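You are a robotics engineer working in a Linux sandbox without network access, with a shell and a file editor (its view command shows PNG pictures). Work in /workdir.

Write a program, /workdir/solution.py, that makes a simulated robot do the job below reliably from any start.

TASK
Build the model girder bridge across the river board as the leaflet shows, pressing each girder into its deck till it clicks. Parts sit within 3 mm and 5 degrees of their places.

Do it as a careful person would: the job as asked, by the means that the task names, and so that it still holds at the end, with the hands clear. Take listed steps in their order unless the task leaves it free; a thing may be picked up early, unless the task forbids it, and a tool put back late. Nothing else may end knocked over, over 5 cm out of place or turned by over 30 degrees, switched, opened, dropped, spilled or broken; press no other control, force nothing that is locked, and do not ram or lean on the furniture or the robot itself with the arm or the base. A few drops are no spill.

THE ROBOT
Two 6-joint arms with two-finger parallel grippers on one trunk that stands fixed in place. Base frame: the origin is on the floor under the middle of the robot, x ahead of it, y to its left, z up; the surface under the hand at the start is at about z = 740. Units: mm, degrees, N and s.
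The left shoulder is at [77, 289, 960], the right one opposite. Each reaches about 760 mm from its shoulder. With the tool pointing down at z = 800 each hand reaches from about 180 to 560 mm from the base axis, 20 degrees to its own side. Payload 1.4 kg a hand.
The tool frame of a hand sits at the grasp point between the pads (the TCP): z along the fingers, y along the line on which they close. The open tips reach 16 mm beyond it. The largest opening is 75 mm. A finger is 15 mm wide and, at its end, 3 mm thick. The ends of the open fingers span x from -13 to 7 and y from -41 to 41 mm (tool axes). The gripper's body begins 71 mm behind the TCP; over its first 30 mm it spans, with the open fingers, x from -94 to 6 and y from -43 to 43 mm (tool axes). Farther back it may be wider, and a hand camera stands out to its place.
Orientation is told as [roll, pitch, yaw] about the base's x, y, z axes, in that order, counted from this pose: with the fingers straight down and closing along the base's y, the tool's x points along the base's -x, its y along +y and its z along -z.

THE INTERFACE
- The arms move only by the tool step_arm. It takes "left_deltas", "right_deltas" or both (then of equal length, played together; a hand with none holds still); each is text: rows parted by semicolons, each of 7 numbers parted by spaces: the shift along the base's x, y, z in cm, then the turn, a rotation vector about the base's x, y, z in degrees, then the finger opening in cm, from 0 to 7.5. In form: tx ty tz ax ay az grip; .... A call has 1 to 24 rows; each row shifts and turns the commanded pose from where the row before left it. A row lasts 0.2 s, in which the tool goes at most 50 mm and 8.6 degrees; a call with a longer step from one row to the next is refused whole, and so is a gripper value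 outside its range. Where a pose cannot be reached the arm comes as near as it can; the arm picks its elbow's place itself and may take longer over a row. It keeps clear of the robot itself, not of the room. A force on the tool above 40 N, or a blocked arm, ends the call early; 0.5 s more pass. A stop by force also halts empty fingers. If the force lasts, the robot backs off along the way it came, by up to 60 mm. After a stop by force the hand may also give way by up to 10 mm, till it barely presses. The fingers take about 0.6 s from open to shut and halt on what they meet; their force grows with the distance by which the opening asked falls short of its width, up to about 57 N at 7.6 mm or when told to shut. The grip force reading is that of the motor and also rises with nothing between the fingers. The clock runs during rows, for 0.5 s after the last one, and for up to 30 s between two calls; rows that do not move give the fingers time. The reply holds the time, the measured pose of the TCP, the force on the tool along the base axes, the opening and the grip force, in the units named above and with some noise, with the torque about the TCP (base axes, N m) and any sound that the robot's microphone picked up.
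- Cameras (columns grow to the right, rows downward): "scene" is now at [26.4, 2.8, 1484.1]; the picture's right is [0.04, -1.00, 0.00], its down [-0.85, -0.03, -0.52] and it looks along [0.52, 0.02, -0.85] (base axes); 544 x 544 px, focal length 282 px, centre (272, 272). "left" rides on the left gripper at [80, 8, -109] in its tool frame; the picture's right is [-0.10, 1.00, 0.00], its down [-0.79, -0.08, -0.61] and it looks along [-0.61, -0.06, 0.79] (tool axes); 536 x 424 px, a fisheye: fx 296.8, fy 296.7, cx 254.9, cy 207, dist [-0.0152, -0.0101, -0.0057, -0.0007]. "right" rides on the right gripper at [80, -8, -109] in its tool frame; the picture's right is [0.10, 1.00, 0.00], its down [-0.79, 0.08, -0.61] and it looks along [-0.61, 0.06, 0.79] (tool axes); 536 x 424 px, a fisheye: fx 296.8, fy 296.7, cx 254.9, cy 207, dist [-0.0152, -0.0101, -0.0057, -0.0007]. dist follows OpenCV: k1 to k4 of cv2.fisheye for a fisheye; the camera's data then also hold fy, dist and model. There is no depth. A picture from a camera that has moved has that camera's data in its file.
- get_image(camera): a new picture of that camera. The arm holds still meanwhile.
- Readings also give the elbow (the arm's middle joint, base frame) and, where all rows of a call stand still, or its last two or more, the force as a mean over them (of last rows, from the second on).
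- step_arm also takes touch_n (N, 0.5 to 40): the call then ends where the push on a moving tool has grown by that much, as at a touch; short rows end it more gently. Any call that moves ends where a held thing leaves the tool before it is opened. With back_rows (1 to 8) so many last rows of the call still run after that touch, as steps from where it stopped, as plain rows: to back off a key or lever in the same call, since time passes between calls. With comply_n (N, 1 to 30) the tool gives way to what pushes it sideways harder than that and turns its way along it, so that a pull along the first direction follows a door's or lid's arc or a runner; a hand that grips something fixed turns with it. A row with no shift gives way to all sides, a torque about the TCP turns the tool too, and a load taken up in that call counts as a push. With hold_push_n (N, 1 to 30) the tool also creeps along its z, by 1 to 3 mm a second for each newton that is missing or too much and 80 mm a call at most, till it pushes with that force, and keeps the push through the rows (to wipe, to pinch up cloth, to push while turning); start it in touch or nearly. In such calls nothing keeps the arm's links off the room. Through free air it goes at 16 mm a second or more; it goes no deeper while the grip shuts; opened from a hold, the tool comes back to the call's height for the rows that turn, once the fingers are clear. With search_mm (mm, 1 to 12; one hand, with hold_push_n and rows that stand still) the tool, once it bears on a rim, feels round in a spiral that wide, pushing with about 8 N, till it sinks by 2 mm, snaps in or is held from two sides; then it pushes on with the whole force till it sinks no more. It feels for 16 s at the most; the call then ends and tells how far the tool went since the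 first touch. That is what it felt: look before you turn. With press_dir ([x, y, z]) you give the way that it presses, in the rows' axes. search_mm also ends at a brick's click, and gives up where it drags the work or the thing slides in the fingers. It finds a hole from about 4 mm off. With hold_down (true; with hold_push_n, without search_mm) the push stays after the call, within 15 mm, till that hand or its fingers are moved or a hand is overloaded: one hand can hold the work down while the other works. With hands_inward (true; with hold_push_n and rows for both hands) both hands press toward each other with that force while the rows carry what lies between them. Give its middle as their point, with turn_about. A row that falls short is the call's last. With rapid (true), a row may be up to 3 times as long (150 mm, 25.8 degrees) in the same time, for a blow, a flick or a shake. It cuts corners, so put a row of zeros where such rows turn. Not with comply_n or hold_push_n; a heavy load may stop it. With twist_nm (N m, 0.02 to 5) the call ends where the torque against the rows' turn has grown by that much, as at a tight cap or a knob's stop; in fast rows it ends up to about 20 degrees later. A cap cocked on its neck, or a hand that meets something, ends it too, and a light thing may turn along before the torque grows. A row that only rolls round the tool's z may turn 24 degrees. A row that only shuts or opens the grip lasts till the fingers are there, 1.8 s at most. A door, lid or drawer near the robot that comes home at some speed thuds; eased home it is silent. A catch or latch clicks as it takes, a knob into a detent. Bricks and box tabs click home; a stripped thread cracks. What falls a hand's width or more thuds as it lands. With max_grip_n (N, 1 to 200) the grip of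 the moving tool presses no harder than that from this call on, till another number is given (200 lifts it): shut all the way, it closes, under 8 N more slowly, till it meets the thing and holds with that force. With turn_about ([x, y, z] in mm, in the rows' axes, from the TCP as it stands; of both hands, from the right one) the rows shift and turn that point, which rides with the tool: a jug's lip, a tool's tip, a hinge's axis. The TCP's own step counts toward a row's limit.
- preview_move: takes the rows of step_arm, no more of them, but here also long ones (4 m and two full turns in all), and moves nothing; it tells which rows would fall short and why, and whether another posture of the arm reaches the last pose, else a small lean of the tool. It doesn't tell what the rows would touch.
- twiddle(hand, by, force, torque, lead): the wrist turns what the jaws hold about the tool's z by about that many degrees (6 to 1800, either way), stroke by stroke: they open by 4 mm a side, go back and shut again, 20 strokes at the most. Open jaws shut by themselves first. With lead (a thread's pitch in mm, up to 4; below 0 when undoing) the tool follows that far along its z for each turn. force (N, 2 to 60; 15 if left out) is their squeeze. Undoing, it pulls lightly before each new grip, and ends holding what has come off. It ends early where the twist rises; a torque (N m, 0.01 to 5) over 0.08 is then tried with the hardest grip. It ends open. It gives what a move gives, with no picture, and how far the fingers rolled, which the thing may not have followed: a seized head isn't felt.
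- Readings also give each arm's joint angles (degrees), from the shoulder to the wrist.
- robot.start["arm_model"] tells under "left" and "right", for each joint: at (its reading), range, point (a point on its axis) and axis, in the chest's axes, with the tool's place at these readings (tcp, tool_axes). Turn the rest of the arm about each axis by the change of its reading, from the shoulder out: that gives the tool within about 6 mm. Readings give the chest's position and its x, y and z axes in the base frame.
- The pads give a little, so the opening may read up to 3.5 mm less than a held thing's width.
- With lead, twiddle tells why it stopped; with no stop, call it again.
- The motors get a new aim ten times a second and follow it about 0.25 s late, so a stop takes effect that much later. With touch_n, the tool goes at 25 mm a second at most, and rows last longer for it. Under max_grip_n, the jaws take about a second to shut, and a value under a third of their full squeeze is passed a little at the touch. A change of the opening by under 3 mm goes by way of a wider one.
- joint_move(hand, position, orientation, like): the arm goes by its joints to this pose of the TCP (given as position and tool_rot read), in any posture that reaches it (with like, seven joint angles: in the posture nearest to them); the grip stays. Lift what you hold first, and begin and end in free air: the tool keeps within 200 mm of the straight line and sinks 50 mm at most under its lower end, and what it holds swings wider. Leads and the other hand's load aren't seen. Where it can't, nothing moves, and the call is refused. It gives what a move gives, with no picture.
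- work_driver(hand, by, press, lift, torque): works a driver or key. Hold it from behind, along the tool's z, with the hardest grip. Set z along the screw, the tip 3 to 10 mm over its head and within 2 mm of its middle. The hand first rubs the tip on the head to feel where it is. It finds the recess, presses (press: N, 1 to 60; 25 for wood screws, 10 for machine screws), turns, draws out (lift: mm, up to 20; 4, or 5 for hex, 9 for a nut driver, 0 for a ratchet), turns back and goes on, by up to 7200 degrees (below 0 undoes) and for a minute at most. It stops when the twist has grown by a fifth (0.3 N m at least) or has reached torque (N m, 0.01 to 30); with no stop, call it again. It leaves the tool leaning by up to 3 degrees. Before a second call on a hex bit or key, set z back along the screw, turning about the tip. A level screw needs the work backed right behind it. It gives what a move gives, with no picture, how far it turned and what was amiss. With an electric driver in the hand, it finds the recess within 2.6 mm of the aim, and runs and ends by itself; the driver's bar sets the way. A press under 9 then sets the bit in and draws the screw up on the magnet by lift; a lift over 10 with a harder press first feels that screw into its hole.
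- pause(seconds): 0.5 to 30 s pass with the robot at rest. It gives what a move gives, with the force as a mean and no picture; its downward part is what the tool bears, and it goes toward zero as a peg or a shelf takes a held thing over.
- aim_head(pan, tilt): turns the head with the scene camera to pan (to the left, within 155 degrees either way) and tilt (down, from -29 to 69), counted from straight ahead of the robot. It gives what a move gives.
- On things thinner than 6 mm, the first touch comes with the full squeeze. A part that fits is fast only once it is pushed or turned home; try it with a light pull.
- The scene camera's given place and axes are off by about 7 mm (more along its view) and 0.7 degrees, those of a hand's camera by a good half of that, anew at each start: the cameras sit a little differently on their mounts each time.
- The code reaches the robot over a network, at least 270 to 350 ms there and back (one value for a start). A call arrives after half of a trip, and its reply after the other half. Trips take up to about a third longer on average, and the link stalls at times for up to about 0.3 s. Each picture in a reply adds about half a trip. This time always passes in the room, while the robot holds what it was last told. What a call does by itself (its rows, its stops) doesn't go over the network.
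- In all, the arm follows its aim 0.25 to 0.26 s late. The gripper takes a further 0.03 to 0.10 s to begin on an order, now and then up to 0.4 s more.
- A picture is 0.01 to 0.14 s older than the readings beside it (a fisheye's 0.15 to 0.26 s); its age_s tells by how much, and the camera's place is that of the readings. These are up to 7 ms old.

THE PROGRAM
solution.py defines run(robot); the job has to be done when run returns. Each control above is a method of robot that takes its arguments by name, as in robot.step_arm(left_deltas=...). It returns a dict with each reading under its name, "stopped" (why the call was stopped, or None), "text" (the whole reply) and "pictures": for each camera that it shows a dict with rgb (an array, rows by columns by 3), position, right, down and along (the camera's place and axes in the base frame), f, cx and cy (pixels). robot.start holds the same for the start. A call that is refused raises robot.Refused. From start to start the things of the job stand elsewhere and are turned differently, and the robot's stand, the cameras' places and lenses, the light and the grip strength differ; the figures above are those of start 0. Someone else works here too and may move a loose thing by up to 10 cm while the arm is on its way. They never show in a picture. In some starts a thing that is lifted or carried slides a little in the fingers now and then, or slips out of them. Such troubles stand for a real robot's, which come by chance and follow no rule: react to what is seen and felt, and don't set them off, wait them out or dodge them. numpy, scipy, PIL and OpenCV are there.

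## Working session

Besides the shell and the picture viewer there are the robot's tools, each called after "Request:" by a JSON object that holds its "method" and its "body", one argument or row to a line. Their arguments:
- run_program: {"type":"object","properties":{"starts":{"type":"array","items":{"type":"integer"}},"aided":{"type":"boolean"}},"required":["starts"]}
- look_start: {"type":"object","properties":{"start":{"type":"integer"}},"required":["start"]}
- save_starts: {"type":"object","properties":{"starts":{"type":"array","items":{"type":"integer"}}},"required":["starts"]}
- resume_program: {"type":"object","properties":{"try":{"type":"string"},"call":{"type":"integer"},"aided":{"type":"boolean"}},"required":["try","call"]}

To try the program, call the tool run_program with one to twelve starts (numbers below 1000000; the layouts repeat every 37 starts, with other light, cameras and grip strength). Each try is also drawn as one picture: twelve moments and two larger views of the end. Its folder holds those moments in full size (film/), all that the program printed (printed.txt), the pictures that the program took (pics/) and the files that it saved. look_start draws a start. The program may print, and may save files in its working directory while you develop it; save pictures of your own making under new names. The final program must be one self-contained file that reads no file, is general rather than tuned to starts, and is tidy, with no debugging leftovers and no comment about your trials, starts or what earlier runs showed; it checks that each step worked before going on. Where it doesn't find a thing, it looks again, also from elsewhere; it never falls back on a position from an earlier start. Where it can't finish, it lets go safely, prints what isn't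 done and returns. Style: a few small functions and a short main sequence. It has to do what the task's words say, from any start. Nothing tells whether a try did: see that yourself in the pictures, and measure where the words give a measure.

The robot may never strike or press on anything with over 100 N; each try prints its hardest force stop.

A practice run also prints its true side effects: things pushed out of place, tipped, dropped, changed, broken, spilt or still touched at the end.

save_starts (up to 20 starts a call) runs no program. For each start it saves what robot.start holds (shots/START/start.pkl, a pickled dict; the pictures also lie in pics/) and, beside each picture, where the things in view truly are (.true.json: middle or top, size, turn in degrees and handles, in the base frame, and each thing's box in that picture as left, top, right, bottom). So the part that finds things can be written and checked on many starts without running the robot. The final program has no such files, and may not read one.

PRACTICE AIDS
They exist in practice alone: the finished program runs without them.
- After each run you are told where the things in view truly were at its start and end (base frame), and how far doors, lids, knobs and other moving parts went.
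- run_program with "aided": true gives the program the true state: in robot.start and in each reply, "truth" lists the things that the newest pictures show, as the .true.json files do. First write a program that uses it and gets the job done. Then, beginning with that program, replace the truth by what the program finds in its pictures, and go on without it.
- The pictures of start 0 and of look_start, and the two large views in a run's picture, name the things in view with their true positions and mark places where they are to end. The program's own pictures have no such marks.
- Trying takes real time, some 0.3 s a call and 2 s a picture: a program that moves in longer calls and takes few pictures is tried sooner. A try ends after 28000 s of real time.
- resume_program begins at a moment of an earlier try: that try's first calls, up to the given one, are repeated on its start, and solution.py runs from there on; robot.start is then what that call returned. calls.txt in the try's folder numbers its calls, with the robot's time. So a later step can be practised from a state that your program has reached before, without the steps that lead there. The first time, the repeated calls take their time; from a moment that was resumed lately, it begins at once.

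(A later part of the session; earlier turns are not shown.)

```bash
cd /workdir; for s in 26 24 9 31; do echo "#### $s"; grep -n '==\|STOP\|TEXT\|Trying\|LOST\|built\|Stopped\|take' runs/025_start$s/log.txt | cut -c1-170; done
```

```text
#### 26
20:  take river board left 14 7.3 [-22 0 32.5] [-0.9 0 -0.3] [0.3 0 -0.9]
95:== install abutment [0 -182.6 20] call 120 t 190.1 cpu 45
96:  take abutment left 102 12.4 [0 0 42] [-0.2 -0.8 -0.5] [0.2 0.5 -0.9]
121:  take abutment right 175 1.9 [22 0 42] [0 -0.9 -0.5] [0 0.5 -0.9]
147:== install abutment [0 182.6 20] call 180 t 294.2 cpu 60
148:  take abutment left 100 3.8 [0 0 42] [-0.7 0.2 -0.6] [0.6 -0.2 -0.8]
174:== install footing [0 0 20] call 211 t 346.0 cpu 68
175:  take footing left 31 3.2 [-20 0 15] [-0.1 -1 -0.2] [-0.1 0.2 -1]
200:== install pier [0 0 40] call 240 t 397.1 cpu 79
201:  take pier left 104 1.0 [0 0 25] [-0.5 -0.8 -0.3] [0.2 0.3 -0.9]
226:== install deck [0 -92 76] call 269 t 449.8 cpu 90
227:  take deck left 189 5.4 [0 55 12.5] [0 0.9 -0.5] [0 -0.5 -0.9]
255:== install deck [0 92 76] call 299 t 499.8 cpu 98
256:  take deck left 143 2.2 [0 15 12.5] [0 0.9 0.3] [0 0.3 -0.9]
285:== install girder [-23.5 0 2] call 333 t 564.0 cpu 107
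286:  take girder right 161 18.6 [0 24 67] [-0.2 -0.7 -0.6] [0.2 0.6 -0.8]
300:  take girder left 16 5.7 [0 -47 67] [0 0.6 -0.8] [0 -0.8 -0.6]
303:   STOP 356 stopped in row 3 (left hand): the force on the tool passed its limit at 42 N (the readings are from after the stop) (hand on the other arm); the commanded
304:Trying again: the left arm was stopped in row 3 (left hand): the force on the tool passed its limit at 42 N (the readings are from after the stop) (hand on the other 
306:   TEXT 357 ["left hand out of reach, approached as far as the arm can: row 1 (row 1: the arm can't take that pose from this posture; short by 0.0 mm and 4.0 degrees)
307:Trying again: the left arm was sent out of reach.
310:== install girder [-23.5 0 2] call 362 t 621.7 cpu 115
315:  take girder left 16 17.6 [0 -47 67] [0 0.6 -0.8] [0 -0.8 -0.6]
316:   TEXT 371 ['left hand would fall short: row 22, 23, 24 (row 22: the arm would meet the other arm; short by 23.0 mm and 2.0 degrees; another posture of the arm reach
319:   STOP 375 stopped in row 2 (left hand): the force on the tool passed its limit at 40 N (the readings are from after the stop) (hand on the other arm); the commanded
320:Trying again: the left arm was stopped in row 2 (left hand): the force on the tool passed its limit at 40 N (the readings are from after the stop) (hand on the other 
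323:== install girder [-23.5 0 2] call 380 t 656.9 cpu 118
328:  take girder left 16 23.6 [0 -47 67] [0 0.6 -0.8] [0 -0.8 -0.6]
329:   TEXT 389 ['left hand would fall short: row 22, 23, 24 (row 22: the arm would meet the other arm; short by 23.0 mm and 1.0 degrees; another posture of the arm reach
332:   STOP 393 stopped in row 4 (left hand): the force on the tool passed its limit at 47 N (the readings are from after the stop) (hand on the other arm); the commanded
333:   TEXT 393 ['left hand out of reach, approached as far as the arm can: row 4 (row 4: the arm would meet the other arm; short by 5.0 mm and 1.0 degrees)']
334:Trying again: the left arm was stopped in row 4 (left hand): the force on the tool passed its limit at 47 N (the readings are from after the stop) (hand on the other 
337:== install girder [-23.5 0 2] call 398 t 692.9 cpu 121
342:  take girder left 16 29.6 [0 -47 67] [0 0.6 -0.8] [0 -0.8 -0.6]
343:   TEXT 407 ['left hand would fall short: row 22, 23, 24 (row 22: the arm would meet the other arm; short by 21.0 mm and 1.0 degrees; another posture of the arm reach
346:   STOP 411 stopped in row 4 (left hand): the force on the tool passed its limit at 43 N (the readings are from after the stop) (hand on the other arm); the commanded
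347:Trying again: the left arm was stopped in row 4 (left hand): the force on the tool passed its limit at 43 N (the readings are from after the stop) (hand on the other 
350:== install girder [-23.5 0 2] call 416 t 728.9 cpu 125
355:  take girder left 178 25.3 [0 24 67] [0.7 0.4 0.6] [0.5 0.3 -0.8]
356:   TEXT 425 ['left hand would fall short: row 16, 17, 18, 19, 20, 21, 22, 23, 24 (row 16: the arm would meet the other arm; short by 4.0 mm and 2.0 degrees; no clear 
357:   TEXT 426 ['left hand would fall short: row 16, 17, 18, 19, 20, 21, 22, 23, 24 (row 16: the arm would meet the other arm; short by 8.0 mm and 5.0 degrees; no clear 
358:   TEXT 427 ['left hand would fall short: row 16, 17, 18, 19, 20, 21, 22, 23, 24 (row 16: the arm would meet the other arm; short by 7.0 mm and 4.0 degrees; no clear 
359:   TEXT 428 ['left hand would fall short: row 16, 17, 18, 19, 20, 21, 22, 23, 24 (row 16: the arm would meet the other arm; short by 5.0 mm and 3.0 degrees; no clear 
360:   TEXT 429 ['left hand would fall short: row 16, 17, 18, 19, 20, 21, 22, 23, 24 (row 16: the arm would meet the other arm; short by 9.0 mm and 5.0 degrees; no clear 
361:   TEXT 430 ['left hand would fall short: row 17, 18, 19, 20, 21, 22, 23, 24 (row 17: the arm would meet the other arm; short by 10.0 mm and 5.0 degrees; no clear pos
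362:Trying again: the left arm finds no way.
365:== install girder [-23.5 0 2] call 435 t 759.7 cpu 128
370:  take girder left 16 35.6 [0 -47 67] [0 0.6 -0.8] [0 -0.8 -0.6]
371:   TEXT 443 ['left hand would fall short: row 22, 23, 24 (row 22: the arm would meet the other arm; short by 21.0 mm and 1.0 degrees; another posture of the arm reach
374:   STOP 447 stopped in row 4 (left hand): the force on the tool passed its limit at 45 N (the readings are from after the stop) (hand on the other arm); the commanded
375:Trying again: the left arm was stopped in row 4 (left hand): the force on the tool passed its limit at 45 N (the readings are from after the stop) (hand on the other 
378:== install girder [-23.5 0 2] call 452 t 794.9 cpu 131
383:  take girder left 178 31.5 [0 24 67] [0.7 0.4 0.6] [0.6 0.3 -0.8]
384:   TEXT 461 ['left hand would fall short: row 16, 17, 18, 19, 20, 21, 22, 23, 24 (row 16: the arm would meet the other arm; short by 5.0 mm and 3.0 degrees; no clear 
385:   TEXT 462 ['left hand would fall short: row 16, 17, 18, 19, 20, 21, 22, 23, 24 (row 16: the arm would meet the other arm; short by 8.0 mm and 5.0 degrees; no clear 
386:   TEXT 463 ['left hand would fall short: row 16, 17, 18, 19, 20, 21, 22, 23, 24 (row 16: the arm would meet the other arm; short by 7.0 mm and 4.0 degrees; no clear 
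387:   TEXT 464 ['left hand would fall short: row 16, 17, 18, 19, 20, 21, 22, 23, 24 (row 16: the arm would meet the other arm; short by 4.0 mm and 2.0 degrees; no clear 
388:   TEXT 465 ['left hand would fall short: row 16, 17, 18, 19, 20, 21, 22, 23, 24 (row 16: the arm would meet the other arm; short by 8.0 mm and 5.0 degrees; no clear 
389:   TEXT 466 ['left hand would fall short: row 17, 18, 19, 20, 21, 22, 23, 24 (row 17: the arm would meet the other arm; short by 9.0 mm and 5.0 degrees; no clear post
390:Trying again: the left arm finds no way.
#### 24
21:  take river board left 10 17.2 [-22 0 32.5] [-0.8 0 -0.6] [0.6 0 -0.8]
132:== install abutment [0 -182.6 20] call 167 t 269.2 cpu 64
133:  take abutment left 236 33.1 [-24 -10 28] [0 1 0] [0 0 -1]
145:  take abutment right 103 11.5 [0 0 42] [-0.9 0 -0.5] [0.5 0 -0.9]
171:== install abutment [0 182.6 20] call 219 t 358.8 cpu 73
172:Trying again: the abutment cannot be reached.
179:== install footing [0 0 20] call 230 t 381.8 cpu 76
180:  take footing left 29 5.9 [-20 0 15] [-0.3 0.9 -0.3] [0.1 -0.3 -0.9]
205:== install abutment [0 182.6 20] call 257 t 430.4 cpu 86
206:Trying again: the abutment cannot be reached.
212:== install abutment [0 182.6 20] call 266 t 448.6 cpu 90
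213:Trying again: the abutment cannot be reached.
219:== install abutment [0 182.6 20] call 269 t 454.5 cpu 94
220:Trying again: the abutment cannot be reached.
226:== install abutment [0 182.6 20] call 272 t 460.2 cpu 98
227:Trying again: the abutment cannot be reached.
233:== install abutment [0 182.6 20] call 275 t 466.2 cpu 102
234:Trying again: the abutment cannot be reached.
240:== install abutment [0 182.6 20] call 278 t 472.0 cpu 106
241:Trying again: the abutment cannot be reached.
247:== install abutment [0 182.6 20] call 281 t 477.9 cpu 109
248:Trying again: the abutment cannot be reached.
#### 9
21:  take river board right 10 16.9 [-22 0 32.5] [-0.8 0 -0.6] [0.6 0 -0.8]
110:== install abutment [0 -182.6 20] call 148 t 235.8 cpu 50
111:  take abutment left 103 11.2 [0 0 42] [-0.9 0 -0.5] [0.5 0 -0.9]
136:  take abutment right 175 1.0 [22 0 42] [-0.9 0 -0.5] [0.5 0 -0.9]
162:== install abutment [0 182.6 20] call 206 t 332.1 cpu 64
163:  take abutment left 431 26.6 [0 -6.5 68.5] [-0.7 -0.2 -0.6] [0.6 0.2 -0.8]
189:  take abutment left 28 2.9 [-22 0 42] [-0.7 -0.4 -0.6] [0.6 0.3 -0.8]
214:== install footing [0 0 20] call 267 t 432.5 cpu 79
215:  take footing left 25 16.0 [-20 0 15] [-0.5 0.5 -0.7] [0.5 -0.4 -0.7]
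240:== install pier [0 0 40] call 294 t 482.0 cpu 89
241:  take pier right 102 3.6 [0 0 25] [-0.8 -0.4 -0.5] [0.4 0.3 -0.9]
267:== install deck [0 -92 76] call 325 t 542.4 cpu 100
268:  take deck right 87 3.8 [0 -15 12.5] [0 0.9 0.5] [0 0.5 -0.9]
296:== install deck [0 92 76] call 355 t 595.5 cpu 108
297:  take deck left 200 7.3 [0 55 12.5] [0 -0.9 0.5] [0 -0.5 -0.9]
326:== install girder [23.5 0 2] call 387 t 653.5 cpu 117
327:  take girder right 116 16.1 [0 0 67] [0.2 0.8 -0.5] [-0.1 -0.5 -0.9]
341:  take girder left 107 2.4 [0 0 67] [0 0.3 -0.9] [0 -0.9 -0.3]
346:Trying again: the left hand bears on something.
349:== install girder [23.5 0 2] call 420 t 723.3 cpu 124
354:  take girder left 107 8.4 [0 0 67] [0 0.3 -0.9] [0 -0.9 -0.3]
359:Trying again: the left hand bears on something.
362:== install girder [23.5 0 2] call 440 t 761.5 cpu 127
367:  take girder left 107 14.4 [0 0 67] [0 0.3 -0.9] [0 -0.9 -0.3]
372:Trying again: the left hand bears on something.
375:== install girder [23.5 0 2] call 460 t 799.3 cpu 130
380:  take girder left 111 18.6 [0 0 67] [0 0.6 -0.8] [0 -0.8 -0.6]
383:Trying again: the left hand bears on something.
386:== install girder [23.5 0 2] call 477 t 834.1 cpu 132
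391:  take girder left 115 19.3 [0 0 67] [0 0.9 -0.5] [0 -0.5 -0.9]
392:   TEXT 486 ['left hand would fall short: row 23, 24 (row 23: the arm would meet the other arm; short by 12.0 mm and 1.0 degrees; no clear posture reaches the last po
393:   TEXT 487 ['left hand would fall short: row 20, 21, 22, 23, 24 (row 20: the arm would meet the other arm; short by 7.0 mm and 2.0 degrees; no clear posture reaches 
394:   TEXT 488 ['left hand would fall short: row 23, 24 (row 23: the arm would meet the other arm; short by 13.0 mm and 1.0 degrees; no clear posture reaches the last po
395:   TEXT 489 ['left hand would fall short: row 21, 22, 23, 24 (row 21: the arm would meet the other arm; short by 6.0 mm and 1.0 degrees; no clear posture reaches the 
396:   TEXT 490 ['left hand would fall short: row 19, 20, 21, 22, 23, 24 (row 19: the arm would meet the other arm; short by 8.0 mm and 2.0 degrees; no clear posture reac
397:   TEXT 491 ['left hand would fall short: row 21, 22, 23, 24 (row 21: the arm would meet the other arm; short by 18.0 mm and 2.0 degrees; no clear posture reaches the
398:Trying again: the left arm finds no way.
401:== install girder [23.5 0 2] call 496 t 862.6 cpu 135
406:  take girder left 107 20.5 [0 0 67] [0 0.3 -0.9] [0 -0.9 -0.3]
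411:Trying again: the left hand bears on something.
414:== install girder [23.5 0 2] call 515 t 898.2 cpu 137
419:  take girder left 111 21.6 [0 0 67] [0 0.6 -0.8] [0 -0.8 -0.6]
422:Trying again: the left hand bears on something.
425:== install girder [23.5 0 2] call 532 t 933.3 cpu 140
430:  take girder left 115 22.3 [0 0 67] [0 0.9 -0.5] [0 -0.5 -0.9]
431:   TEXT 541 ['left hand would fall short: row 22, 23, 24 (row 22: the arm would meet the other arm; short by 5.0 mm and 1.0 degrees; no clear posture reaches the last
432:   TEXT 542 ['left hand would fall short: row 23, 24 (row 23: the arm would meet the other arm; short by 9.0 mm and 1.0 degrees; no clear posture reaches the last pos
433:   TEXT 543 ['left hand would fall short: row 19, 20, 21, 22, 23, 24 (row 19: the arm would meet the other arm; short by 6.0 mm and 2.0 degrees; no clear posture reac
434:   TEXT 544 ['left hand would fall short: row 21, 22, 23, 24 (row 21: the arm would meet the other arm; short by 15.0 mm and 2.0 degrees; no clear posture reaches the
435:   TEXT 545 ['left hand would fall short: row 23, 24 (row 23: the arm would meet the other arm; short by 14.0 mm and 1.0 degrees; no clear posture reaches the last po
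436:   TEXT 546 ['left hand would fall short: row 22, 23, 24 (row 22: the arm would meet the other arm; short by 11.0 mm and 1.0 degrees; no clear posture reaches the las
437:Trying again: the left arm finds no way.
#### 31
21:  take river board left 14 7.7 [-22 0 32.5] [-0.9 0.1 -0.3] [0.3 0 -0.9]
50:Trying again: the river board does not slide.
56:  take river board left 16 7.8 [-22 0 32.5] [-1 0.1 -0.2] [0.2 0 -1]
136:== install abutment [0 -182.6 20] call 189 t 292.0 cpu 60
137:  take abutment left 107 13.8 [0 0 42] [-1 0.2 -0.3] [0.3 0 -1]
162:  take abutment left 173 3.6 [22 0 42] [-0.8 0.1 -0.6] [0.6 0 -0.8]
197:== install abutment [0 182.6 20] call 252 t 386.3 cpu 76
198:  take abutment left 30 3.2 [-22 0 42] [0 -0.9 -0.5] [0 0.5 -0.9]
233:== install footing [0 0 20] call 289 t 448.1 cpu 85
234:  take footing left 99 2.5 [0 0 15] [0.1 -0.9 -0.3] [-0.1 0.3 -0.9]
259:== install pier [0 0 40] call 315 t 497.2 cpu 96
260:  take pier left 104 0.6 [0 0 25] [-0.9 0 -0.3] [0.3 0 -0.9]
285:== install deck [0 -92 76] call 344 t 547.8 cpu 108
286:  take deck left 200 4.4 [0 55 12.5] [-0.1 -0.9 0.5] [0 -0.5 -0.9]
314:== install deck [0 92 76] call 374 t 598.8 cpu 117
315:  take deck left 77 1.8 [0 -15 12.5] [0.1 0.9 -0.3] [0 -0.3 -0.9]
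356:== install girder [23.5 0 2] call 419 t 677.2 cpu 129
357:  take girder right 212 19.6 [0 47 67] [-0.2 0.8 -0.5] [0.1 -0.5 -0.9]
371:  take girder left 205 5.3 [0 47 67] [0 0.5 -0.9] [0 -0.9 -0.5]
374:Trying again: the left hand bears on something.
377:== install girder [23.5 0 2] call 453 t 748.1 cpu 136
382:  take girder left 178 9.0 [0 24 67] [-0.4 -0.7 0.6] [-0.3 -0.6 -0.8]
387:Trying again: the girder is not where it was.
390:== install girder [23.5 0 2] call 473 t 787.3 cpu 138
395:  take girder left 205 11.4 [0 47 67] [0 0.5 -0.9] [0 -0.9 -0.5]
398:Trying again: the left hand bears on something.
401:== install girder [23.5 0 2] call 492 t 822.8 cpu 140
406:  take girder left 178 15.4 [0 24 67] [-0.4 -0.7 0.6] [-0.3 -0.6 -0.8]
411:Trying again: the girder is not where it was.
414:== install girder [23.5 0 2] call 511 t 860.6 cpu 143
419:  take girder left 205 17.5 [0 47 67] [0 0.5 -0.9] [0 -0.9 -0.5]
422:Trying again: the left hand bears on something.
425:== install girder [23.5 0 2] call 528 t 893.8 cpu 145
430:  take girder left 178 21.7 [0 24 67] [-0.4 -0.7 0.6] [-0.3 -0.6 -0.8]
495:   STOP 588 stopped in row 4 (left hand): the force on the tool passed its limit at 57 N (the readings are from after the stop); the commanded pose is now the measure
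496:Trying again: the left arm was stopped in row 4 (left hand): the force on the tool passed its limit at 57 N (the readings are from after the stop); the commanded pose
499:== install girder [23.5 0 2] call 590 t 1006.1 cpu 161
505:Trying again: the river board is not where it was.
```

```bash
cd /workdir && sed -n 285,305p runs/025_start26/log.txt | cut -c1-330; sed -n 326,347p runs/025_start9/log.txt | cut -c1-200; sed -n 356,388p runs/025_start31/log.txt | cut -c1-200; cat dev/m.py dev/ho.py; ls runs/025_start26 | grep -v '^o' | head -20
```

```text
== install girder [-23.5 0 2] call 333 t 564.0 cpu 107
  take girder right 161 18.6 [0 24 67] [-0.2 -0.7 -0.6] [0.2 0.6 -0.8]
  swing left 335 at [270 440 975] miss [-0.9 1.4 -2.6 0.5 -0.1 -0.1] q [35 7 8 77 -1 -3]
  swing right 337 at [427.2 -242.1 857.4] miss [-1.7 -0.5 1.9 0.2 0.1 0.7] q [-2 21 21 31 42 -70]
  #338 rack ok 0.07/-382 0.62/188 0.06/-345 0.06/-388 0.09/-349 0.13/-284 0.62/186 0.62/187 0.62/188 d[-1.4 -1.3 -1.1 -0.5 0.3 -0.1] err[-19.2 -13.9 0.4 -2.5]
  #338 girder ok 0.59/17 0.61/18 0.57/18 d[0 0 0 0 0 0] err[-17.4 -11.1 0.4 -2.6]
  move right 340 calls 2 miss [0.9 -0.2 1.4 0 -0.2 0.2] F [2.9 -2 -0.8] q3 23
  #341 rack ok 0.59/253 0.59/254 0.59/253 d[-0.4 1.7 0.2 0 0 0.1] err[-19.3 -13.8 0.4 -2.6]
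  #341 girder ok 0.50/13 0.50/13 0.52/13 d[0 0 0 0 0 0] err[-17.4 -10.9 0.4 -2.7]
  move right 343 calls 2 miss [0.7 0.2 0.7 0 0.1 0.1] F [1.1 -1.2 -0.4] q3 24
  #344 girder ok 0.45/8 0.58/11 0.56/11 d[0.1 -0.3 -0.2 0 0 -0.1] err[-17.4 -10.9 0.4 -2.7]
  move right 345 calls 1 miss [-1.2 0.8 -0.2 0 0.2 0.2] F [-3.1 0.6 1.2] q3 23
  swing right 349 at [381.2 17.2 925.8] miss [0.9 -0.8 -2.4 -0.1 -0.1 -0.4] q [37 24 1 35 36 -46]
  swing left 351 at [278.8 16 965.5] miss [1 -0.5 1.2 -0.3 0.2 0] q [-62 -3 30 29 35 -40]
  #352 girder ok 0.70/165 0.70/165 0.70/164 d[6.7 2 0.1 -0.4 -0.4 0.9] err[-7.8 -7.3 -0.8 -2.1]
  take girder left 16 5.7 [0 -47 67] [0 0.6 -0.8] [0 -0.8 -0.6]
  swing left 354 at [383.2 0 957] miss [36.9 -23.2 7 -4.4 -9.7 0.3] q [-29 16 9 44 -44 44]
  #355 girder ok 0.51/43 0.53/50 0.57/58 d[0.9 -10.1 1.2 0 -0.9 -1.1] err[-13.8 -5.3 -0.5 -0.8]
   STOP 356 stopped in row 3 (left hand): the force on the tool passed its limit at 42 N (the readings are from after the stop) (hand on the other arm); the commanded pose is now the measured one
Trying again: the left arm was stopped in row 3 (left hand): the force on the tool passed its limit at 42 N (the readings are from after the stop) (hand on the other arm); the commanded pose is now the measured one.
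   TRUTH [([417.0, -63.0, 879.0], -100.0, 15), ([498.0, -230.0, 787.0], -105.0, 0), ([546.0, -244.0, 787.0], -105.0, 0), ([594.0, -257.0, 787.0], -105.0, 0)]
== install girder [23.5 0 2] call 387 t 653.5 cpu 117
  take girder right 116 16.1 [0 0 67] [0.2 0.8 -0.5] [-0.1 -0.5 -0.9]
  swing left 389 at [270 440 975] miss [-0.1 2.8 -4.8 0.7 -0.5 -0.1] q [35 7 8 77 0 2]
  swing right 392 at [496 -416.7 863.7] miss [-1.7 -1.8 0.6 0.1 -0.1 0] q [-7 46 -22 70 -32 92]
  #393 rack ok 0.60/203 0.06/-434 0.06/-450 0.60/203 0.05/-447 0.28/-133 0.60/199 0.60/199 0.60/199 d[-0.6 -3.9 1 -0.4 0 -0.1] err[3.6 -7.7 0.8 -0.1]
  #393 girder ok 0.54/20 0.53/22 0.55/23 d[-0.1 0.1 0 0 0.1 0] err[3.3 -7 0.7 -0.1]
  move right 394 calls 1 miss [-0.9 0.1 -0.6 0 0.4 0.6] F [0.2 0 2.1] q3 -18
  #395 rack ok 0.58/334 0.58/333 0.58/334 d[-0.2 -0.3 0 -0.1 0 0.1] err[3.6 -7.8 0.8 -0.1]
  #395 girder ok 0.52/24 0.52/24 0.54/28 d[0 0 0 0 0 0] err[3.2 -7.1 0.7 0]
  move right 396 calls 1 miss [-0.1 1.5 0.2 0 -0.2 0.2] F [-1.2 1.4 0.8] q3 -15
  #397 girder ok 0.55/14 0.56/15 0.55/15 d[-0.1 0 -0.1 0 0 0] err[3.2 -7.1 0.7 0]
  move right 399 calls 2 miss [-0.3 0.4 0.1 0.2 0 -0.1] F [4.1 0.2 -0.7] q3 -15
  swing right 404 at [404.9 -5.3 926.6] miss [-0.5 2.4 -2.3 0.6 0 0.2] q [37 32 -14 55 22 -51]
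  swing left 406 at [304.4 9.2 964.2] miss [0.4 -2.4 -1 -0.1 0.1 -0.2] q [-61 -2 29 26 35 -35]
  #407 girder ok 0.68/159 0.68/160 0.67/159 d[0.9 0.1 -7.7 1 0.4 0.1] err[6.7 -6.8 1.3 0.1]
  take girder left 107 2.4 [0 0 67] [0 0.3 -0.9] [0 -0.9 -0.3]
  swing left 409 at [407.8 50.5 937.1] miss [0.5 0.1 1.5 0.1 0 0.4] q [-16 17 26 9 -66 51]
  #410 girder ok 0.59/16 0.60/17 0.61/17 d[-4.2 -1.2 -1.4 0 0.6 -0.4] err[5.4 -7.5 0.5 -0.1]
  move left 413 calls 3 miss [0.3 -0.4 1.3 -0.1 -0.2 0.1] F [-2.6 5.9 -0.1] q3 27
  #414 girder ok 0.55/15 0.56/16 0.57/16 d[0.1 -0.8 0.1 -0.1 -0.1 -0.2] err[4.4 -7.1 0.9 -0.4]
Trying again: the left hand bears on something.
   TRUTH [([397.0, -37.0, 884.0], 89.0, 7), ([536.0, -449.0, 787.0], -101.0, 0), ([585.0, -459.0, 787.0], -101.0, 0), ([634.0, -468.0, 787.0], -101.0, 0)]
== install girder [23.5 0 2] call 419 t 677.2 cpu 129
  take girder right 212 19.6 [0 47 67] [-0.2 0.8 -0.5] [0.1 -0.5 -0.9]
  swing left 422 at [270 440 975] miss [-1.2 2.7 -2.3 0 0.1 0.7] q [33 4 11 72 -1 1]
  swing right 425 at [458 -233.9 863] miss [2.4 -3 -2 -0.6 -0.2 -1] q [15 37 -8 63 -29 91]
  #426 rack ok 0.09/-317 0.11/-301 0.09/-332 0.10/-317 0.09/-336 0.06/-366 0.54/115 0.56/127 0.56/130 d[-0.7 -7.7 2.4 -0.5 0.2 -0.6] err[-14.2 1.2 0.4 -0.9]
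  #426 girder ok 0.51/16 0.51/18 0.52/19 d[0 0 0 0 -0.1 -0.1] err[-14.6 1.7 0.1 -1]
  move right 427 calls 1 miss [-1.2 -0.2 -0.4 -0.1 0.3 0.8] F [-0.1 -0.3 1.9] q3 -5
  #428 rack ok 0.57/283 0.57/285 0.57/287 d[-0.1 -0.1 -0.1 0.3 0 0] err[-14.2 1 0.5 -0.8]
  #428 girder ok 0.54/14 0.56/16 0.55/15 d[0 0 0 0 0 0] err[-14.4 1.7 0 -1]
  move right 431 calls 3 miss [0.3 0.4 0.9 0.3 -0.2 0] F [3 0.1 -1] q3 -2
  #432 girder ok 0.51/15 0.49/17 0.52/17 d[0.3 0.1 0.3 0 0 0.1] err[-14.4 1.7 0.1 -0.9]
  move right 435 calls 3 miss [0.2 -0.1 -0.6 0 0.2 -0.1] F [-1.7 -0.9 0.2] q3 -2
  swing right 440 at [377.5 -52.8 927.2] miss [-0.2 4.8 -2.9 0.5 -0.6 0.6] q [30 22 -1 53 27 -57]
  swing left 442 at [277.1 11.1 965.4] miss [3.4 -2.4 0 0.3 0.4 -0.6] q [-66 -3 28 25 38 -39]
  #443 girder ok 0.70/168 0.70/166 0.69/164 d[5.5 0.7 -1.3 -0.2 -0.5 0.1] err[-11.4 5.8 -1.9 -0.7]
  take girder left 205 5.3 [0 47 67] [0 0.5 -0.9] [0 -0.9 -0.5]
  swing left 445 at [381.9 -0.2 949.3] miss [-1.9 -0.5 0.2 -0.4 -0.3 0] q [-29 16 18 13 -50 44]
  #446 girder ok 0.61/31 0.62/31 0.62/31 d[-5.6 -2 1.2 -0.1 0.3 -0.6] err[-13.3 5 -1.8 -0.8]
Trying again: the left hand bears on something.
   TRUTH [([439.0, -322.0, 787.0], -78.0, 0), ([387.0, -40.0, 886.0], 90.0, 7), ([537.0, -302.0, 787.0], -78.0, 0), ([586.0, -292.0, 787.0], -78.0, 0)]
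   TRUTH [([439.0, -322.0, 787.0], -78.0, 0), ([393.0, -11.0, 918.0], 91.0, 1), ([537.0, -302.0, 787.0], -78.0, 0), ([586.0, -292.0, 787.0], -78.0, 0)]
== install girder [23.5 0 2] call 453 t 748.1 cpu 136
  swing left 456 at [270 440 975] miss [-0.1 2.9 -0.7 0.9 0.3 0.7] q [34 4 11 72 -1 1]
  swing right 458 at [350.9 -45.6 927.4] miss [1.7 0 -0.7 0.1 -0.2 -0.4] q [36 12 14 36 14 -22]
  swing left 460 at [295.9 64 963.6] miss [1.1 -2.1 -0.2 0.3 -0.1 -0.9] q [-47 -19 44 11 3 -1]
  #461 girder ok 0.64/133 0.64/134 0.64/134 d[-2 -0.2 -1.3 0 0.2 0.1] err[-13.2 3.7 -2.5 -0.5]
  take girder left 178 9.0 [0 24 67] [-0.4 -0.7 0.6] [-0.3 -0.6 -0.8]
  swing left 464 at [380 10.3 966.1] miss [-1.5 -1.5 -1.6 -0.2 0.7 0.2] q [-23 38 -18 72 -40 -80]
  #465 girder ok 0.81/20 0.81/21 0.83/20 d[-2.2 0.9 -0.9 0.2 0.4 0.2] err[-13.9 3.9 -3 -0.3]
  move left 467 calls 2 miss [0.9 0.5 1 0 -0.1 -0.2] F [5.2 -2.8 1] q3 -12
  #468 girder NO 0.00/-4 0.00/-4 0.00/-4 d[0 0 0 0 0 0] err
Trying again: the girder is not where it was.
   TRUTH [([439.0, -322.0, 787.0], -78.0, 0), ([387.0, -4.0, 896.0], 61.0, 0), ([537.0, -302.0, 787.0], -78.0, 0), ([586.0, -292.0, 787.0], -78.0, 0)]
import sys,cv2,numpy as np,glob
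a=sys.argv[1].split('.'); run=glob.glob('/workdir/runs/%03d_start%s'%(int(a[0]),a[1] if len(a)>1 else '*'))[0]; ns=[int(a) for a in sys.argv[2:]]
cols=1 if len(ns)==1 else 2 if len(ns)<=4 else 3
w={1:1072,2:800,3:600}[cols]; h=w*424//536
ims=[cv2.resize(cv2.imread('%s/o%03d.jpg'%(run,n)),(w,h),interpolation=cv2.INTER_AREA) for n in ns]
while len(ims)%cols: ims.append(ims[0]*0)
cv2.imwrite('/workdir/v/a.png',np.vstack([np.hstack(ims[i:i+cols]) for i in range(0,len(ims),cols)]))
"""rectified view of the other hand with the model drawn: ho.py RUN.START.NO ..."""
from tp import *
import glob
ims=[]
for arg in sys.argv[1:]:
    r,s,n=map(int,arg.split('.')); V=pickle.load(open('/workdir/runs/%03d_start%d/views.pkl'%(r,s),'rb')); v=[v for v in V if v['no']==n][0]
    prev=[w for w in V if w['no']<n and w['arm'] and w['arm']!=v['arm']][-1]
    pic=dict(v['picture'],rgb=cv2.imdecode(v['picture']['rgb'],1))
    W=World(); cam=Camera(W,None,v['place'],np.zeros(6)); cam.tint=v['tint']; view=View(pic,cam)
    H=[P for k,P in v['bodies'] if k=='hand'][int(v['arm']=='right')]
    eye=v['place'][:3,3]; c=carry(H,(-20,0,-85)); z=unit(c-eye); y=H[:3,2]-z*(H[:3,2]@z)
    if norm(y)<.5: y=H[:3,0]-z*(H[:3,0]@z)
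    y=unit(y); x=np.cross(y,z); R=np.c_[x,y,z]; f=2.6*norm(c-eye); S=780
    u,w=np.meshgrid(np.arange(S)-S/2,np.arange(S)-S/2); rays=np.dstack([u,w,0*u+f])@R.T
    im=cv2.remap(pic['rgb'],*view.project(eye+rays.reshape(-1,3)).reshape(S,S,2).astype('f4').transpose(2,0,1),cv2.INTER_CUBIC)
    im=(255*(im/255.)**.55).astype('u1').copy()
    def P(p): q=(carry(H,p)-eye)@R; return (q[...,:2]/q[...,2:]*f+S/2)
    width=float(os.environ.get('W',0)) if (os:=__import__('os')).environ.get('W') else prev['width']
    for so in hand_shape(round(width)):
        cv2.polylines(im,[cv2.convexHull((P(so.corners)*8).astype('i4'))],True,(0,255,0),1,cv2.LINE_AA,3)
    cv2.putText(im,arg+' '+str(unit(carry(inv(H),eye)-(-20,0,-85)).round(1)),(5,20),0,.6,(255,255,0),2); ims.append(im)
while len(ims)%2: ims.append(ims[0]*0)
cv2.imwrite('/workdir/v/a.png',np.vstack([np.hstack(ims[i:i+2]) for i in range(0,len(ims),2)])[...,::-1])
calls.txt
film
film.png
log.txt
pics
printed.txt
solution.py
start.pkl
steps.pkl
views.pkl
```

View /workdir/runs/025_start26/film.png

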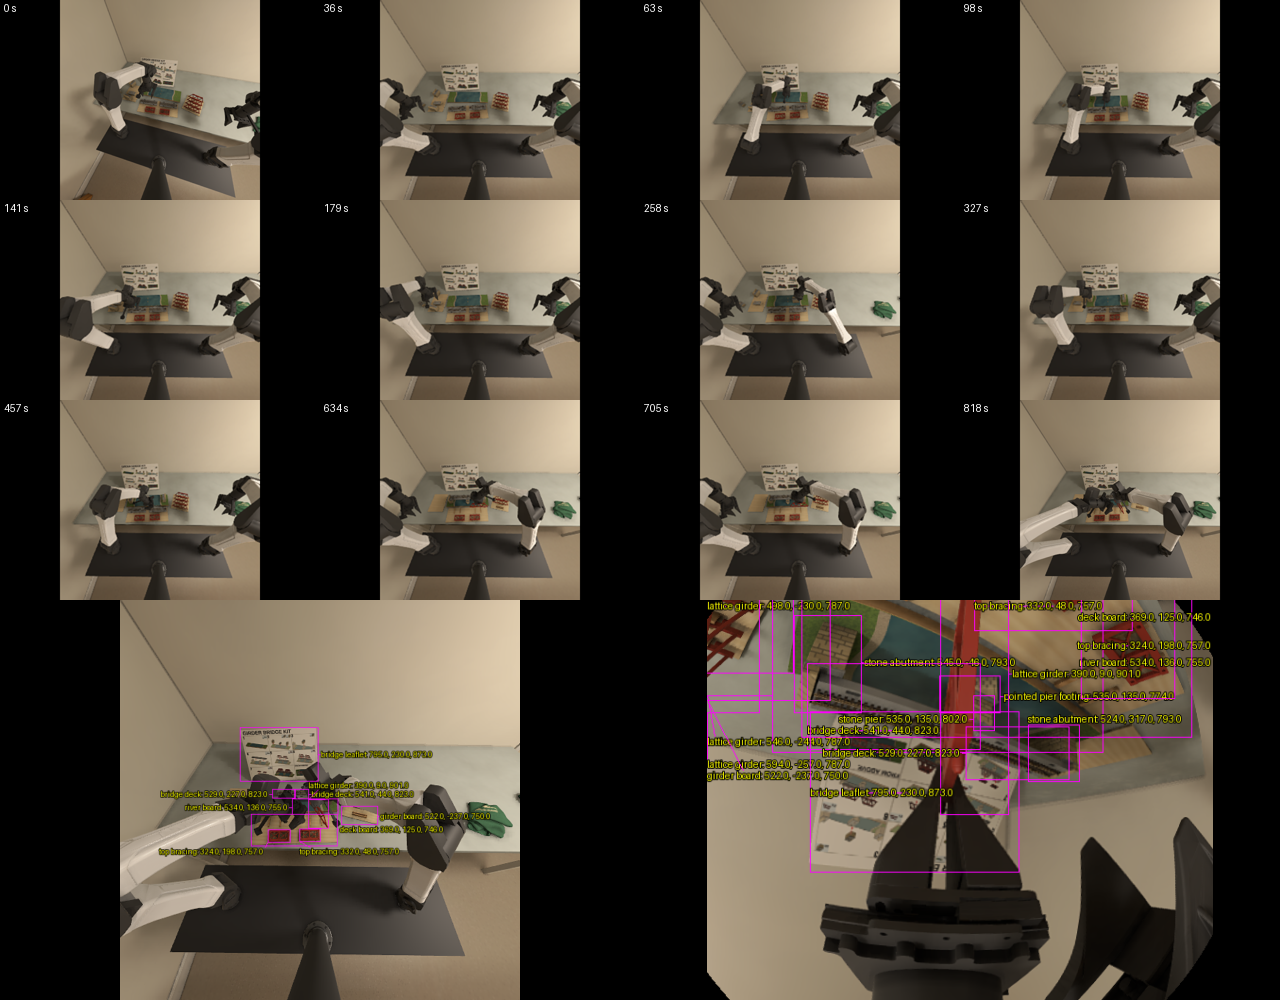

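```bash
cd /workdir && sed -n 430,506p runs/025_start31/log.txt | cut -c1-190; sed -n 21,62p runs/025_start31/log.txt | cut -c1-170
```

```text
  take girder left 178 21.7 [0 24 67] [-0.4 -0.7 0.6] [-0.3 -0.6 -0.8]
  swing left 539 at [383.7 8.9 967.7] miss [1.6 -1.4 -1.3 -0.3 0.2 0.4] q [-24 39 -20 74 -40 -80]
  #540 girder ok 0.82/17 0.83/17 0.83/17 d[-1.7 0 -0.5 0.1 0.3 0.1] err[-14 4.3 -3.1 -0.9]
  move left 541 calls 1 miss [-1 0.2 0.6 -0.2 -0.1 -0.2] F [2.8 -1 0.8] q3 -15
  #542 girder ok 0.48/3 0.48/3 0.52/3 d[-1.1 0.4 -0.4 0.1 0.2 0] err[-14.2 4.3 -3.2 -0.9]
  move left 543 calls 1 miss [0.2 0.1 0 -0.1 -0.2 -0.1] F [2.2 0 0.5] q3 -11
  #544 girder NO 0.00/-4 0.00/-4 0.00/-4 d[0 0 0 0 0 0] err
  move left 545 calls 1 miss [-0.7 0.2 -0.6 0.1 0 -0.2] F [3.7 -1.1 0.9] q3 -11
  swing right 551 at [270 -440 975] miss [0 0.1 -3.4 -0.3 0.4 -0.3] q [-33 10 4 76 1 0]
  swing left 553 at [556.7 140.6 920.9] miss [-0.9 1.9 1.5 0.4 0 0.3] q [-2 65 -56 80 -41 -85]
  swing right 556 at [466.7 120.2 953.7] miss [0.4 0.7 0.4 0.2 -0.2 0.1] q [48 41 -24 25 -14 12]
  #557 river board ok 0.34/-100 0.62/219 0.41/-9 0.32/-119 0.07/-401 0.15/-394 0.62/215 0.62/219 0.62/219 d[0.6 1.6 2.4 0.1 -0.3 0.1] err[-12.8 1.2 -0.7 -0.6]
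  #557 girder ok 0.72/157 0.72/157 0.73/157 d[-6.2 -1.1 1 0.2 0.6 -0.1] err[-11.2 0.5 0.2 -1.2]
  #559 river board ok 0.60/327 0.60/327 0.60/326 d[0.4 -0.1 0.1 0 -0.1 -0.1] err[-12.6 1.2 -0.7 -0.7]
  #560 river board ok 0.68/403 0.68/403 0.68/402 d[1 -1.4 2.1 -0.4 -0.3 0.4] err[-12.8 1.3 -0.7 -0.3]
  #559 deck ok 0.57/156 0.57/157 d[0 -0.1 0.1 0 0 0] err[-11.5 1.4 -0.5 -0.5]
  #560 deck ok 0.69/111 0.69/111 d[0 0 0.1 0 0 0] err[-11.6 1.3 -0.5 -0.5]
  #559 girder ok 0.75/159 0.75/159 0.75/159 d[0.5 -1.6 1.1 -0.1 0 -0.2] err[-12.5 0.2 -0.5 -0.6]
  #560 girder NO 0.09/-3 0.27/0 0.56/4 d[0 0 0 0 0 0] err
   miss 560 [3.8 1.6 15.4 0.3 -1.1 -0.2] [6.7 -0.5 0]
  move left 561 calls 1 miss [0.9 0.5 0.5 -0.1 0.2 -0.2] F [7 0.4 -0.3] q3 -47
  move left 562 calls 1 miss [-1.1 -0.1 -2.4 -0.1 0.6 -0.2] F [-8.2 0 -0.7] q3 -48
  move left 563 calls 1 miss [-1.4 -0.1 -1.1 -0.1 0.2 0.1] F [-8.4 -1.2 -1.4] q3 -50
  #565 river board ok 0.61/336 0.61/338 0.61/337 d[0.2 -0.1 0.1 0 0 -0.1] err[-12.8 1.2 -0.7 -0.4]
  #565 deck ok 0.58/158 0.58/157 d[-0.1 -0.1 0.1 0 0 0] err[-11.5 1.1 -0.5 -0.5]
  #565 girder ok 0.74/153 0.75/154 0.75/154 d[0.7 0.6 1.3 0 -0.1 0] err[-12.5 0.2 -0.5 -0.4]
   miss 565 [-0.9 -0.8 9.3 0.4 0.2 0.1] [-8 -0.7 3.2]
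   settle 0 False [0.5 0.5]
  #568 river board ok 0.61/351 0.61/349 0.61/350 d[0.1 0.1 0.1 0 0 0] err[-12.8 1.2 -0.7 -0.5]
  #569 river board ok 0.70/404 0.71/410 0.71/411 d[-0.2 -1.5 0.8 -0.2 -0.3 -0.2] err[-12.9 1.1 -0.7 -0.3]
  #568 deck ok 0.58/170 0.59/170 d[0.2 0.1 0.1 0 0 -0.1] err[-11.8 0.3 -0.3 -0.3]
  #569 deck ok 0.73/123 0.74/124 d[-0.1 0.1 0.1 0 0 0.1] err[-11.9 0.3 -0.3 -0.2]
  #568 girder ok 0.74/152 0.74/152 0.75/154 d[0.2 0.1 0.3 0 0.1 -0.1] err[-13 0.3 0.3 -0.3]
  #569 girder NO 0.02/-4 0.05/-4 0.45/2 d[0 0 0 0 0 0] err
   miss 569 [0.4 -2.1 17.1 -2.1 4.3 0] [4.5 1.8 -0.1]
  move left 570 calls 1 miss [-1.5 -0.1 0 0 0.2 0.3] F [-5.6 0.4 -0.7] q3 -35
  move left 571 calls 1 miss [1.9 -0.2 1.7 0 -0.2 -0.1] F [6.8 0.6 -0.3] q3 -33
  move left 572 calls 1 miss [-0.8 0.8 -3.4 0.1 0.5 -0.1] F [-5.4 0 -1.1] q3 -33
  #574 river board ok 0.60/330 0.60/330 0.60/330 d[0.2 -0.2 -0.1 0 0 -0.1] err[-12.8 1.1 -0.6 -0.4]
  #574 deck ok 0.57/151 0.57/154 d[0 -0.2 0 0 0 0] err[-11.7 0.9 -0.3 -0.4]
  #574 girder ok 0.74/152 0.74/152 0.75/152 d[0.1 0.6 1.1 0 0 0.1] err[-12.1 0.1 0.2 -1]
   miss 574 [-0.7 2 8.9 0.3 0.2 0.4] [-5.5 0 3.1]
   settle 1 False [0.5 0.5]
  #577 river board ok 0.58/323 0.58/324 0.58/323 d[0 0 0 0 0 0] err[-12.8 1 -0.7 -0.4]
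  #578 river board ok 0.69/404 0.70/407 0.69/405 d[4.1 0.1 2.2 -0.1 -0.6 0.2] err[-12.7 1 -0.6 -0.4]
  #577 deck ok 0.56/149 0.56/149 d[0 -0.1 0 0 0 0] err[-11.7 0.7 -0.2 -0.4]
  #578 deck ok 0.72/116 0.72/116 d[0 0 0.1 0 0 -0.1] err[-11.6 0.7 -0.2 -0.5]
  #577 girder ok 0.75/159 0.75/159 0.75/159 d[-0.1 -0.1 -0.3 0.1 0 0] err[-12.3 -0.2 0 -0.6]
  #578 girder NO 0.06/-3 0.10/-3 0.53/3 d[0 0 0 0 0 0] err
   miss 578 [3.5 1 12.7 -0.2 -1 -0.1] [8.9 0.6 -0.2]
  move left 579 calls 1 miss [1 0 1.5 -0.3 -0.6 0.1] F [7.7 0.4 0.1] q3 -48
  move left 580 calls 1 miss [0.1 -0.6 1.5 -0.1 -0.1 0] F [8.3 -0.1 -0.8] q3 -47
  move left 581 calls 1 miss [0.1 -0.6 -0.6 -0.1 -0.1 0] F [7.5 0.5 -0.7] q3 -47
  #583 river board ok 0.62/351 0.62/352 0.62/351 d[0.1 0 0 0 0 0] err[-12.6 1 -0.6 -0.4]
  #583 deck ok 0.60/167 0.60/169 d[0 -0.1 0 0 0 0] err[-11.6 0.5 -0.2 -0.5]
  #583 girder ok 0.74/151 0.75/153 0.75/154 d[1.5 0.2 1.7 0 -0.3 0] err[-12.5 0.3 0.4 -0.3]
   miss 583 [-2.9 1.2 9.1 0.2 1.2 0.2] [7.4 1 2.5]
   settle 2 False [1.5 -0.5]
  #586 river board ok 0.57/281 0.57/281 0.57/282 d[0.1 -0.2 -0.1 0 0 -0.1] err[-12.6 0.9 -0.7 -0.5]
  #587 river board ok 0.41/132 0.68/432 0.68/432 d[-8.4 0.2 -15.5 1.2 1.8 -0.4] err[-12.8 -3 -0.9 -0.7]
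  #586 deck ok 0.49/111 0.48/107 d[-0.4 2.9 0.3 0.1 0.1 0.2] err[-10.4 0.2 -0.3 -0.6]
  #587 deck ok 0.71/82 0.72/83 d[0 -0.1 0.1 0 0 0] err[-10.4 0.1 -0.3 -0.7]
  #586 girder ok 0.12/-57 0.15/-49 0.72/135 d[2.2 18.2 3.7 14.6 -1.6 -1.3] err[-12 0.2 0.1 -1.3]
  #587 girder NO 0.00/-4 0.00/-4 0.00/-4 d[0 0 0 0 0 0] err
   miss 587 [3.6 13.2 9.1 0.3 -5.1 1.3] [0 5.7 27.9]
   STOP 588 stopped in row 4 (left hand): the force on the tool passed its limit at 57 N (the readings are from after the stop); the commanded pose is now the measured one
Trying again: the left arm was stopped in row 4 (left hand): the force on the tool passed its limit at 57 N (the readings are from after the stop); the commanded pose is now the measured one
   TRUTH [([439.0, -322.0, 787.0], -78.0, 0), ([574.0, 135.0, 870.0], 88.0, 7), ([537.0, -302.0, 787.0], -78.0, 0), ([586.0, -292.0, 787.0], -78.0, 0)]
   TRUTH [([439.0, -322.0, 787.0], -78.0, 0), ([580.0, 135.0, 872.0], 88.0, 6), ([537.0, -302.0, 787.0], -78.0, 0), ([586.0, -292.0, 787.0], -78.0, 0)]
== install girder [23.5 0 2] call 590 t 1006.1 cpu 161
  swing right 593 at [270 -440 975] miss [1 1.3 0.4 0.5 -0.3 0.2] q [-33 10 5 76 0 1]
  swing left 595 at [557.1 140.1 917.4] miss [25.6 -6.2 29.4 -7.2 -11.6 -0.6] q [-1 67 -48 82 -48 -85]
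  swing right 598 at [425.6 150.5 929.7] miss [-0.8 1.4 2 0.4 -0.3 -0.4] q [55 46 -27 30 -28 27]
  #599 river board NO 0.21/-277 0.17/-333 0.17/-306 0.17/-325 0.15/-343 0.15/-320 0.23/-242 0.24/-228 0.24/-231 d[0 0 0 0 0 0] err
  #599 river board NO 0.23/-86 0.24/-83 0.23/-84 d[0 0 0 0 0 0] err
Trying again: the river board is not where it was.
   TRUTH [([439.0, -322.0, 787.0], -78.0, 0), ([541.0, 163.0, 871.0], 86.0, 13), ([537.0, -302.0, 787.0], -78.0, 0), ([586.0, -292.0, 787.0], -78.0, 0)]
  take river board left 14 7.7 [-22 0 32.5] [-0.9 0.1 -0.3] [0.3 0 -0.9]
  swing left 34 at [541.4 80 826.4] miss [0.8 0.1 -0.9 0.3 -0.2 1] q [-25 56 -33 46 5 -13]
  #35 river board ok 0.80/527 0.80/527 0.29/-185 0.80/526 0.27/-201 0.80/527 0.80/526 0.80/527 0.80/526 d[-0.4 -0.7 1.1 -0.2 -0.2 0.1] err[-4.9 -2.9 0.8 0.3]
  move left 36 calls 1 miss [0.3 0.3 0.4 0.1 -0.1 0] F [-5.9 2.8 0.7] q3 -35
  #37 river board ok 0.79/630 0.79/629 0.79/629 d[0.7 0.9 0.5 0 -0.1 0.1] err[-5 -2.8 0.8 0.3]
  move left 38 calls 1 miss [-1 -1 -0.3 -0.2 0.2 -0.4] F [-3.6 1.6 0.5] q3 -37
  #39 river board ok 0.78/562 0.78/561 0.78/562 d[0.6 0.1 0.4 0 -0.1 0.1] err[-4.8 -2.9 0.8 0.3]
  move left 40 calls 1 miss [-1.2 0.1 -0.6 -0.1 0.3 -0.2] F [-0.1 0.3 1.1] q3 -37
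  #43 river board ok 0.78/543 0.78/542 0.78/542 d[0.1 -1.4 0.7 -0.1 0.1 -0.4] err[-8.3 -4.9 0.8 0.3]
  #45 river board ok 0.77/538 0.78/542 0.78/542 d[-0.1 -0.1 -1 -0.1 0.2 -0.1] err[-10.2 -5.7 0.8 0.3]
  #47 river board ok 0.77/535 0.78/539 0.78/540 d[0.1 0 0.7 0 0.2 -0.1] err[-11.8 -5.7 0.7 0.2]
  #49 river board ok 0.78/540 0.78/544 0.78/543 d[-0.1 -0.2 -0.8 -0.1 0 -0.1] err[-9 -5.1 0.7 0.2]
  #51 river board ok 0.77/535 0.77/540 0.77/542 d[0.1 0.3 -0.4 0 0.2 -0.1] err[-12.8 -5.1 0.7 0.1]
  #53 river board ok 0.77/533 0.77/537 0.77/538 d[1 0 0.1 0 0.1 0] err[-14.8 -5.2 0.7 -0.8]
  #55 river board ok 0.76/526 0.76/532 0.76/533 d[1.8 -0.1 0.9 0 -0.1 0.2] err[-17.2 -5.1 0.7 -0.7]
  #57 river board ok 0.75/519 0.75/519 0.75/521 d[0.3 0.3 0.5 0 0.1 0.8] err[-18 -4.9 0.7 -1.4]
  #59 river board ok 0.74/514 0.75/516 0.74/515 d[0.4 0.1 0.2 0 0 0.5] err[-19.6 -4.2 0.7 -1.1]
  #61 river board ok 0.73/496 0.73/494 0.72/492 d[0.3 0.4 0.4 0 0.1 0.7] err[-20.8 -4.4 0.7 -1.9]
  #63 river board ok 0.71/481 0.71/480 0.71/480 d[0 0.2 0.1 0 0 0.4] err[-21.2 -4.4 0.7 -1.6]
  #65 river board ok 0.72/482 0.71/481 0.72/482 d[0 0 0 0 0 0.1] err[-20.8 -4.4 0.7 -1.5]
   dragged river board goal 510 [512.2 74.6 740] yaw -6.5 calls 24 [-0.5 -0.3 0.9 8.7 -3.6 -0.6] [9.8 -0.7 0.7] [483.1 78 777.7]
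  #67 river board ok 0.68/443 0.71/484 0.71/482 d[0.2 0.3 1.6 0.1 -0.7 0.9] err[-14.2 0.6 0.7 -1.1]
  #69 river board ok 0.70/471 0.71/485 0.71/485 d[0 0.1 -0.2 0.1 -0.2 0.1] err[-14.2 0.7 0.7 -1.1]
  #71 river board ok 0.70/475 0.71/480 0.71/480 d[0 -0.1 0.2 0 -0.1 0] err[-13.8 0.9 0.7 -1.1]
  #73 river board ok 0.71/480 0.71/484 0.71/484 d[0.2 0.1 0.7 0 -0.2 0.1] err[-13.6 1.7 0.7 -1.1]
  #75 river board ok 0.71/477 0.71/479 0.71/480 d[0 0.1 0.2 0 -0.1 0] err[-13.1 1.5 0.7 -1.1]
  #77 river board ok 0.71/477 0.71/483 0.71/483 d[0.1 0.1 0.4 0 -0.1 0.1] err[-12.8 1.7 0.7 -1.1]
  #79 river board ok 0.53/261 0.75/514 0.75/515 d[0.2 0.2 2.2 0.3 1.6 0.4] err[-14.9 2.6 -0.8 -1.6]
   dragged river board goal 523 [537.7 74.6 740.5] yaw -5.6 calls 14 [0 -0.6 0 -5.1 1.5 -0.1] [-0.8 -0.2 -4.1] [508.5 77.7 778.6]
Trying again: the river board does not slide.
   TRUTH [([553.0, 72.0, 755.0], 86.0, 0)]
  swing left 87 at [411 125.3 970.4] miss [1.6 -3.2 -1.7 -0.5 0.1 -1.3] q [-27 18 -6 56 1 -1]
  #88 river board ok 0.81/512 0.81/514 0.81/513 d[6.4 -1.4 -6.4 -0.2 -1.1 1] err[-13 2 -2.7 -0.6]
  #88 river board ok 0.81/392 0.81/391 0.81/392 0.81/391 0.20/-239 0.81/391 0.81/391 0.81/392 0.81/391 d[0 0 0 0 0 0] err[-13 2 -2.7 -0.7]
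   TRUTH [([553.0, 72.0, 755.0], 86.0, 0)]
  take river board left 16 7.8 [-22 0 32.5] [-1 0.1 -0.2] [0.2 0 -1]
  swing left 90 at [506.3 77 825.9] miss [1 0.8 -1.6 0.1 0.2 0.3] q [-26 61 -43 60 3 -19]
  #91 river board ok 0.77/519 0.77/521 0.77/521 0.77/520 0.77/521 0.77/519 0.77/518 0.77/519 0.77/520 d[2.9 -1.6 5.8 0 -0.2 0.2] err[-11.6 1.2 -0.9 -0.6]
  move left 95 calls 4 miss [-2.3 -0.4 -2.6 0.3 0.7 -0.1] F [-5.9 3.3 0.1] q3 -45
  #96 river board ok 0.75/622 0.75/621 0.75/622 d[0.1 -0.6 2.2 -0.1 -0.1 -0.1] err[-11.7 1.1 -0.5 -0.7]
  move left 100 calls 4 miss [-2.5 1.9 -3.4 0.1 0.1 0] F [-7 3.4 0.5] q3 -48
  #101 river board ok 0.74/549 0.74/554 0.74/553 d[0.1 -1.1 0.9 0.1 -0.1 -0.1] err[-11.5 0.8 -0.4 -0.7]
```

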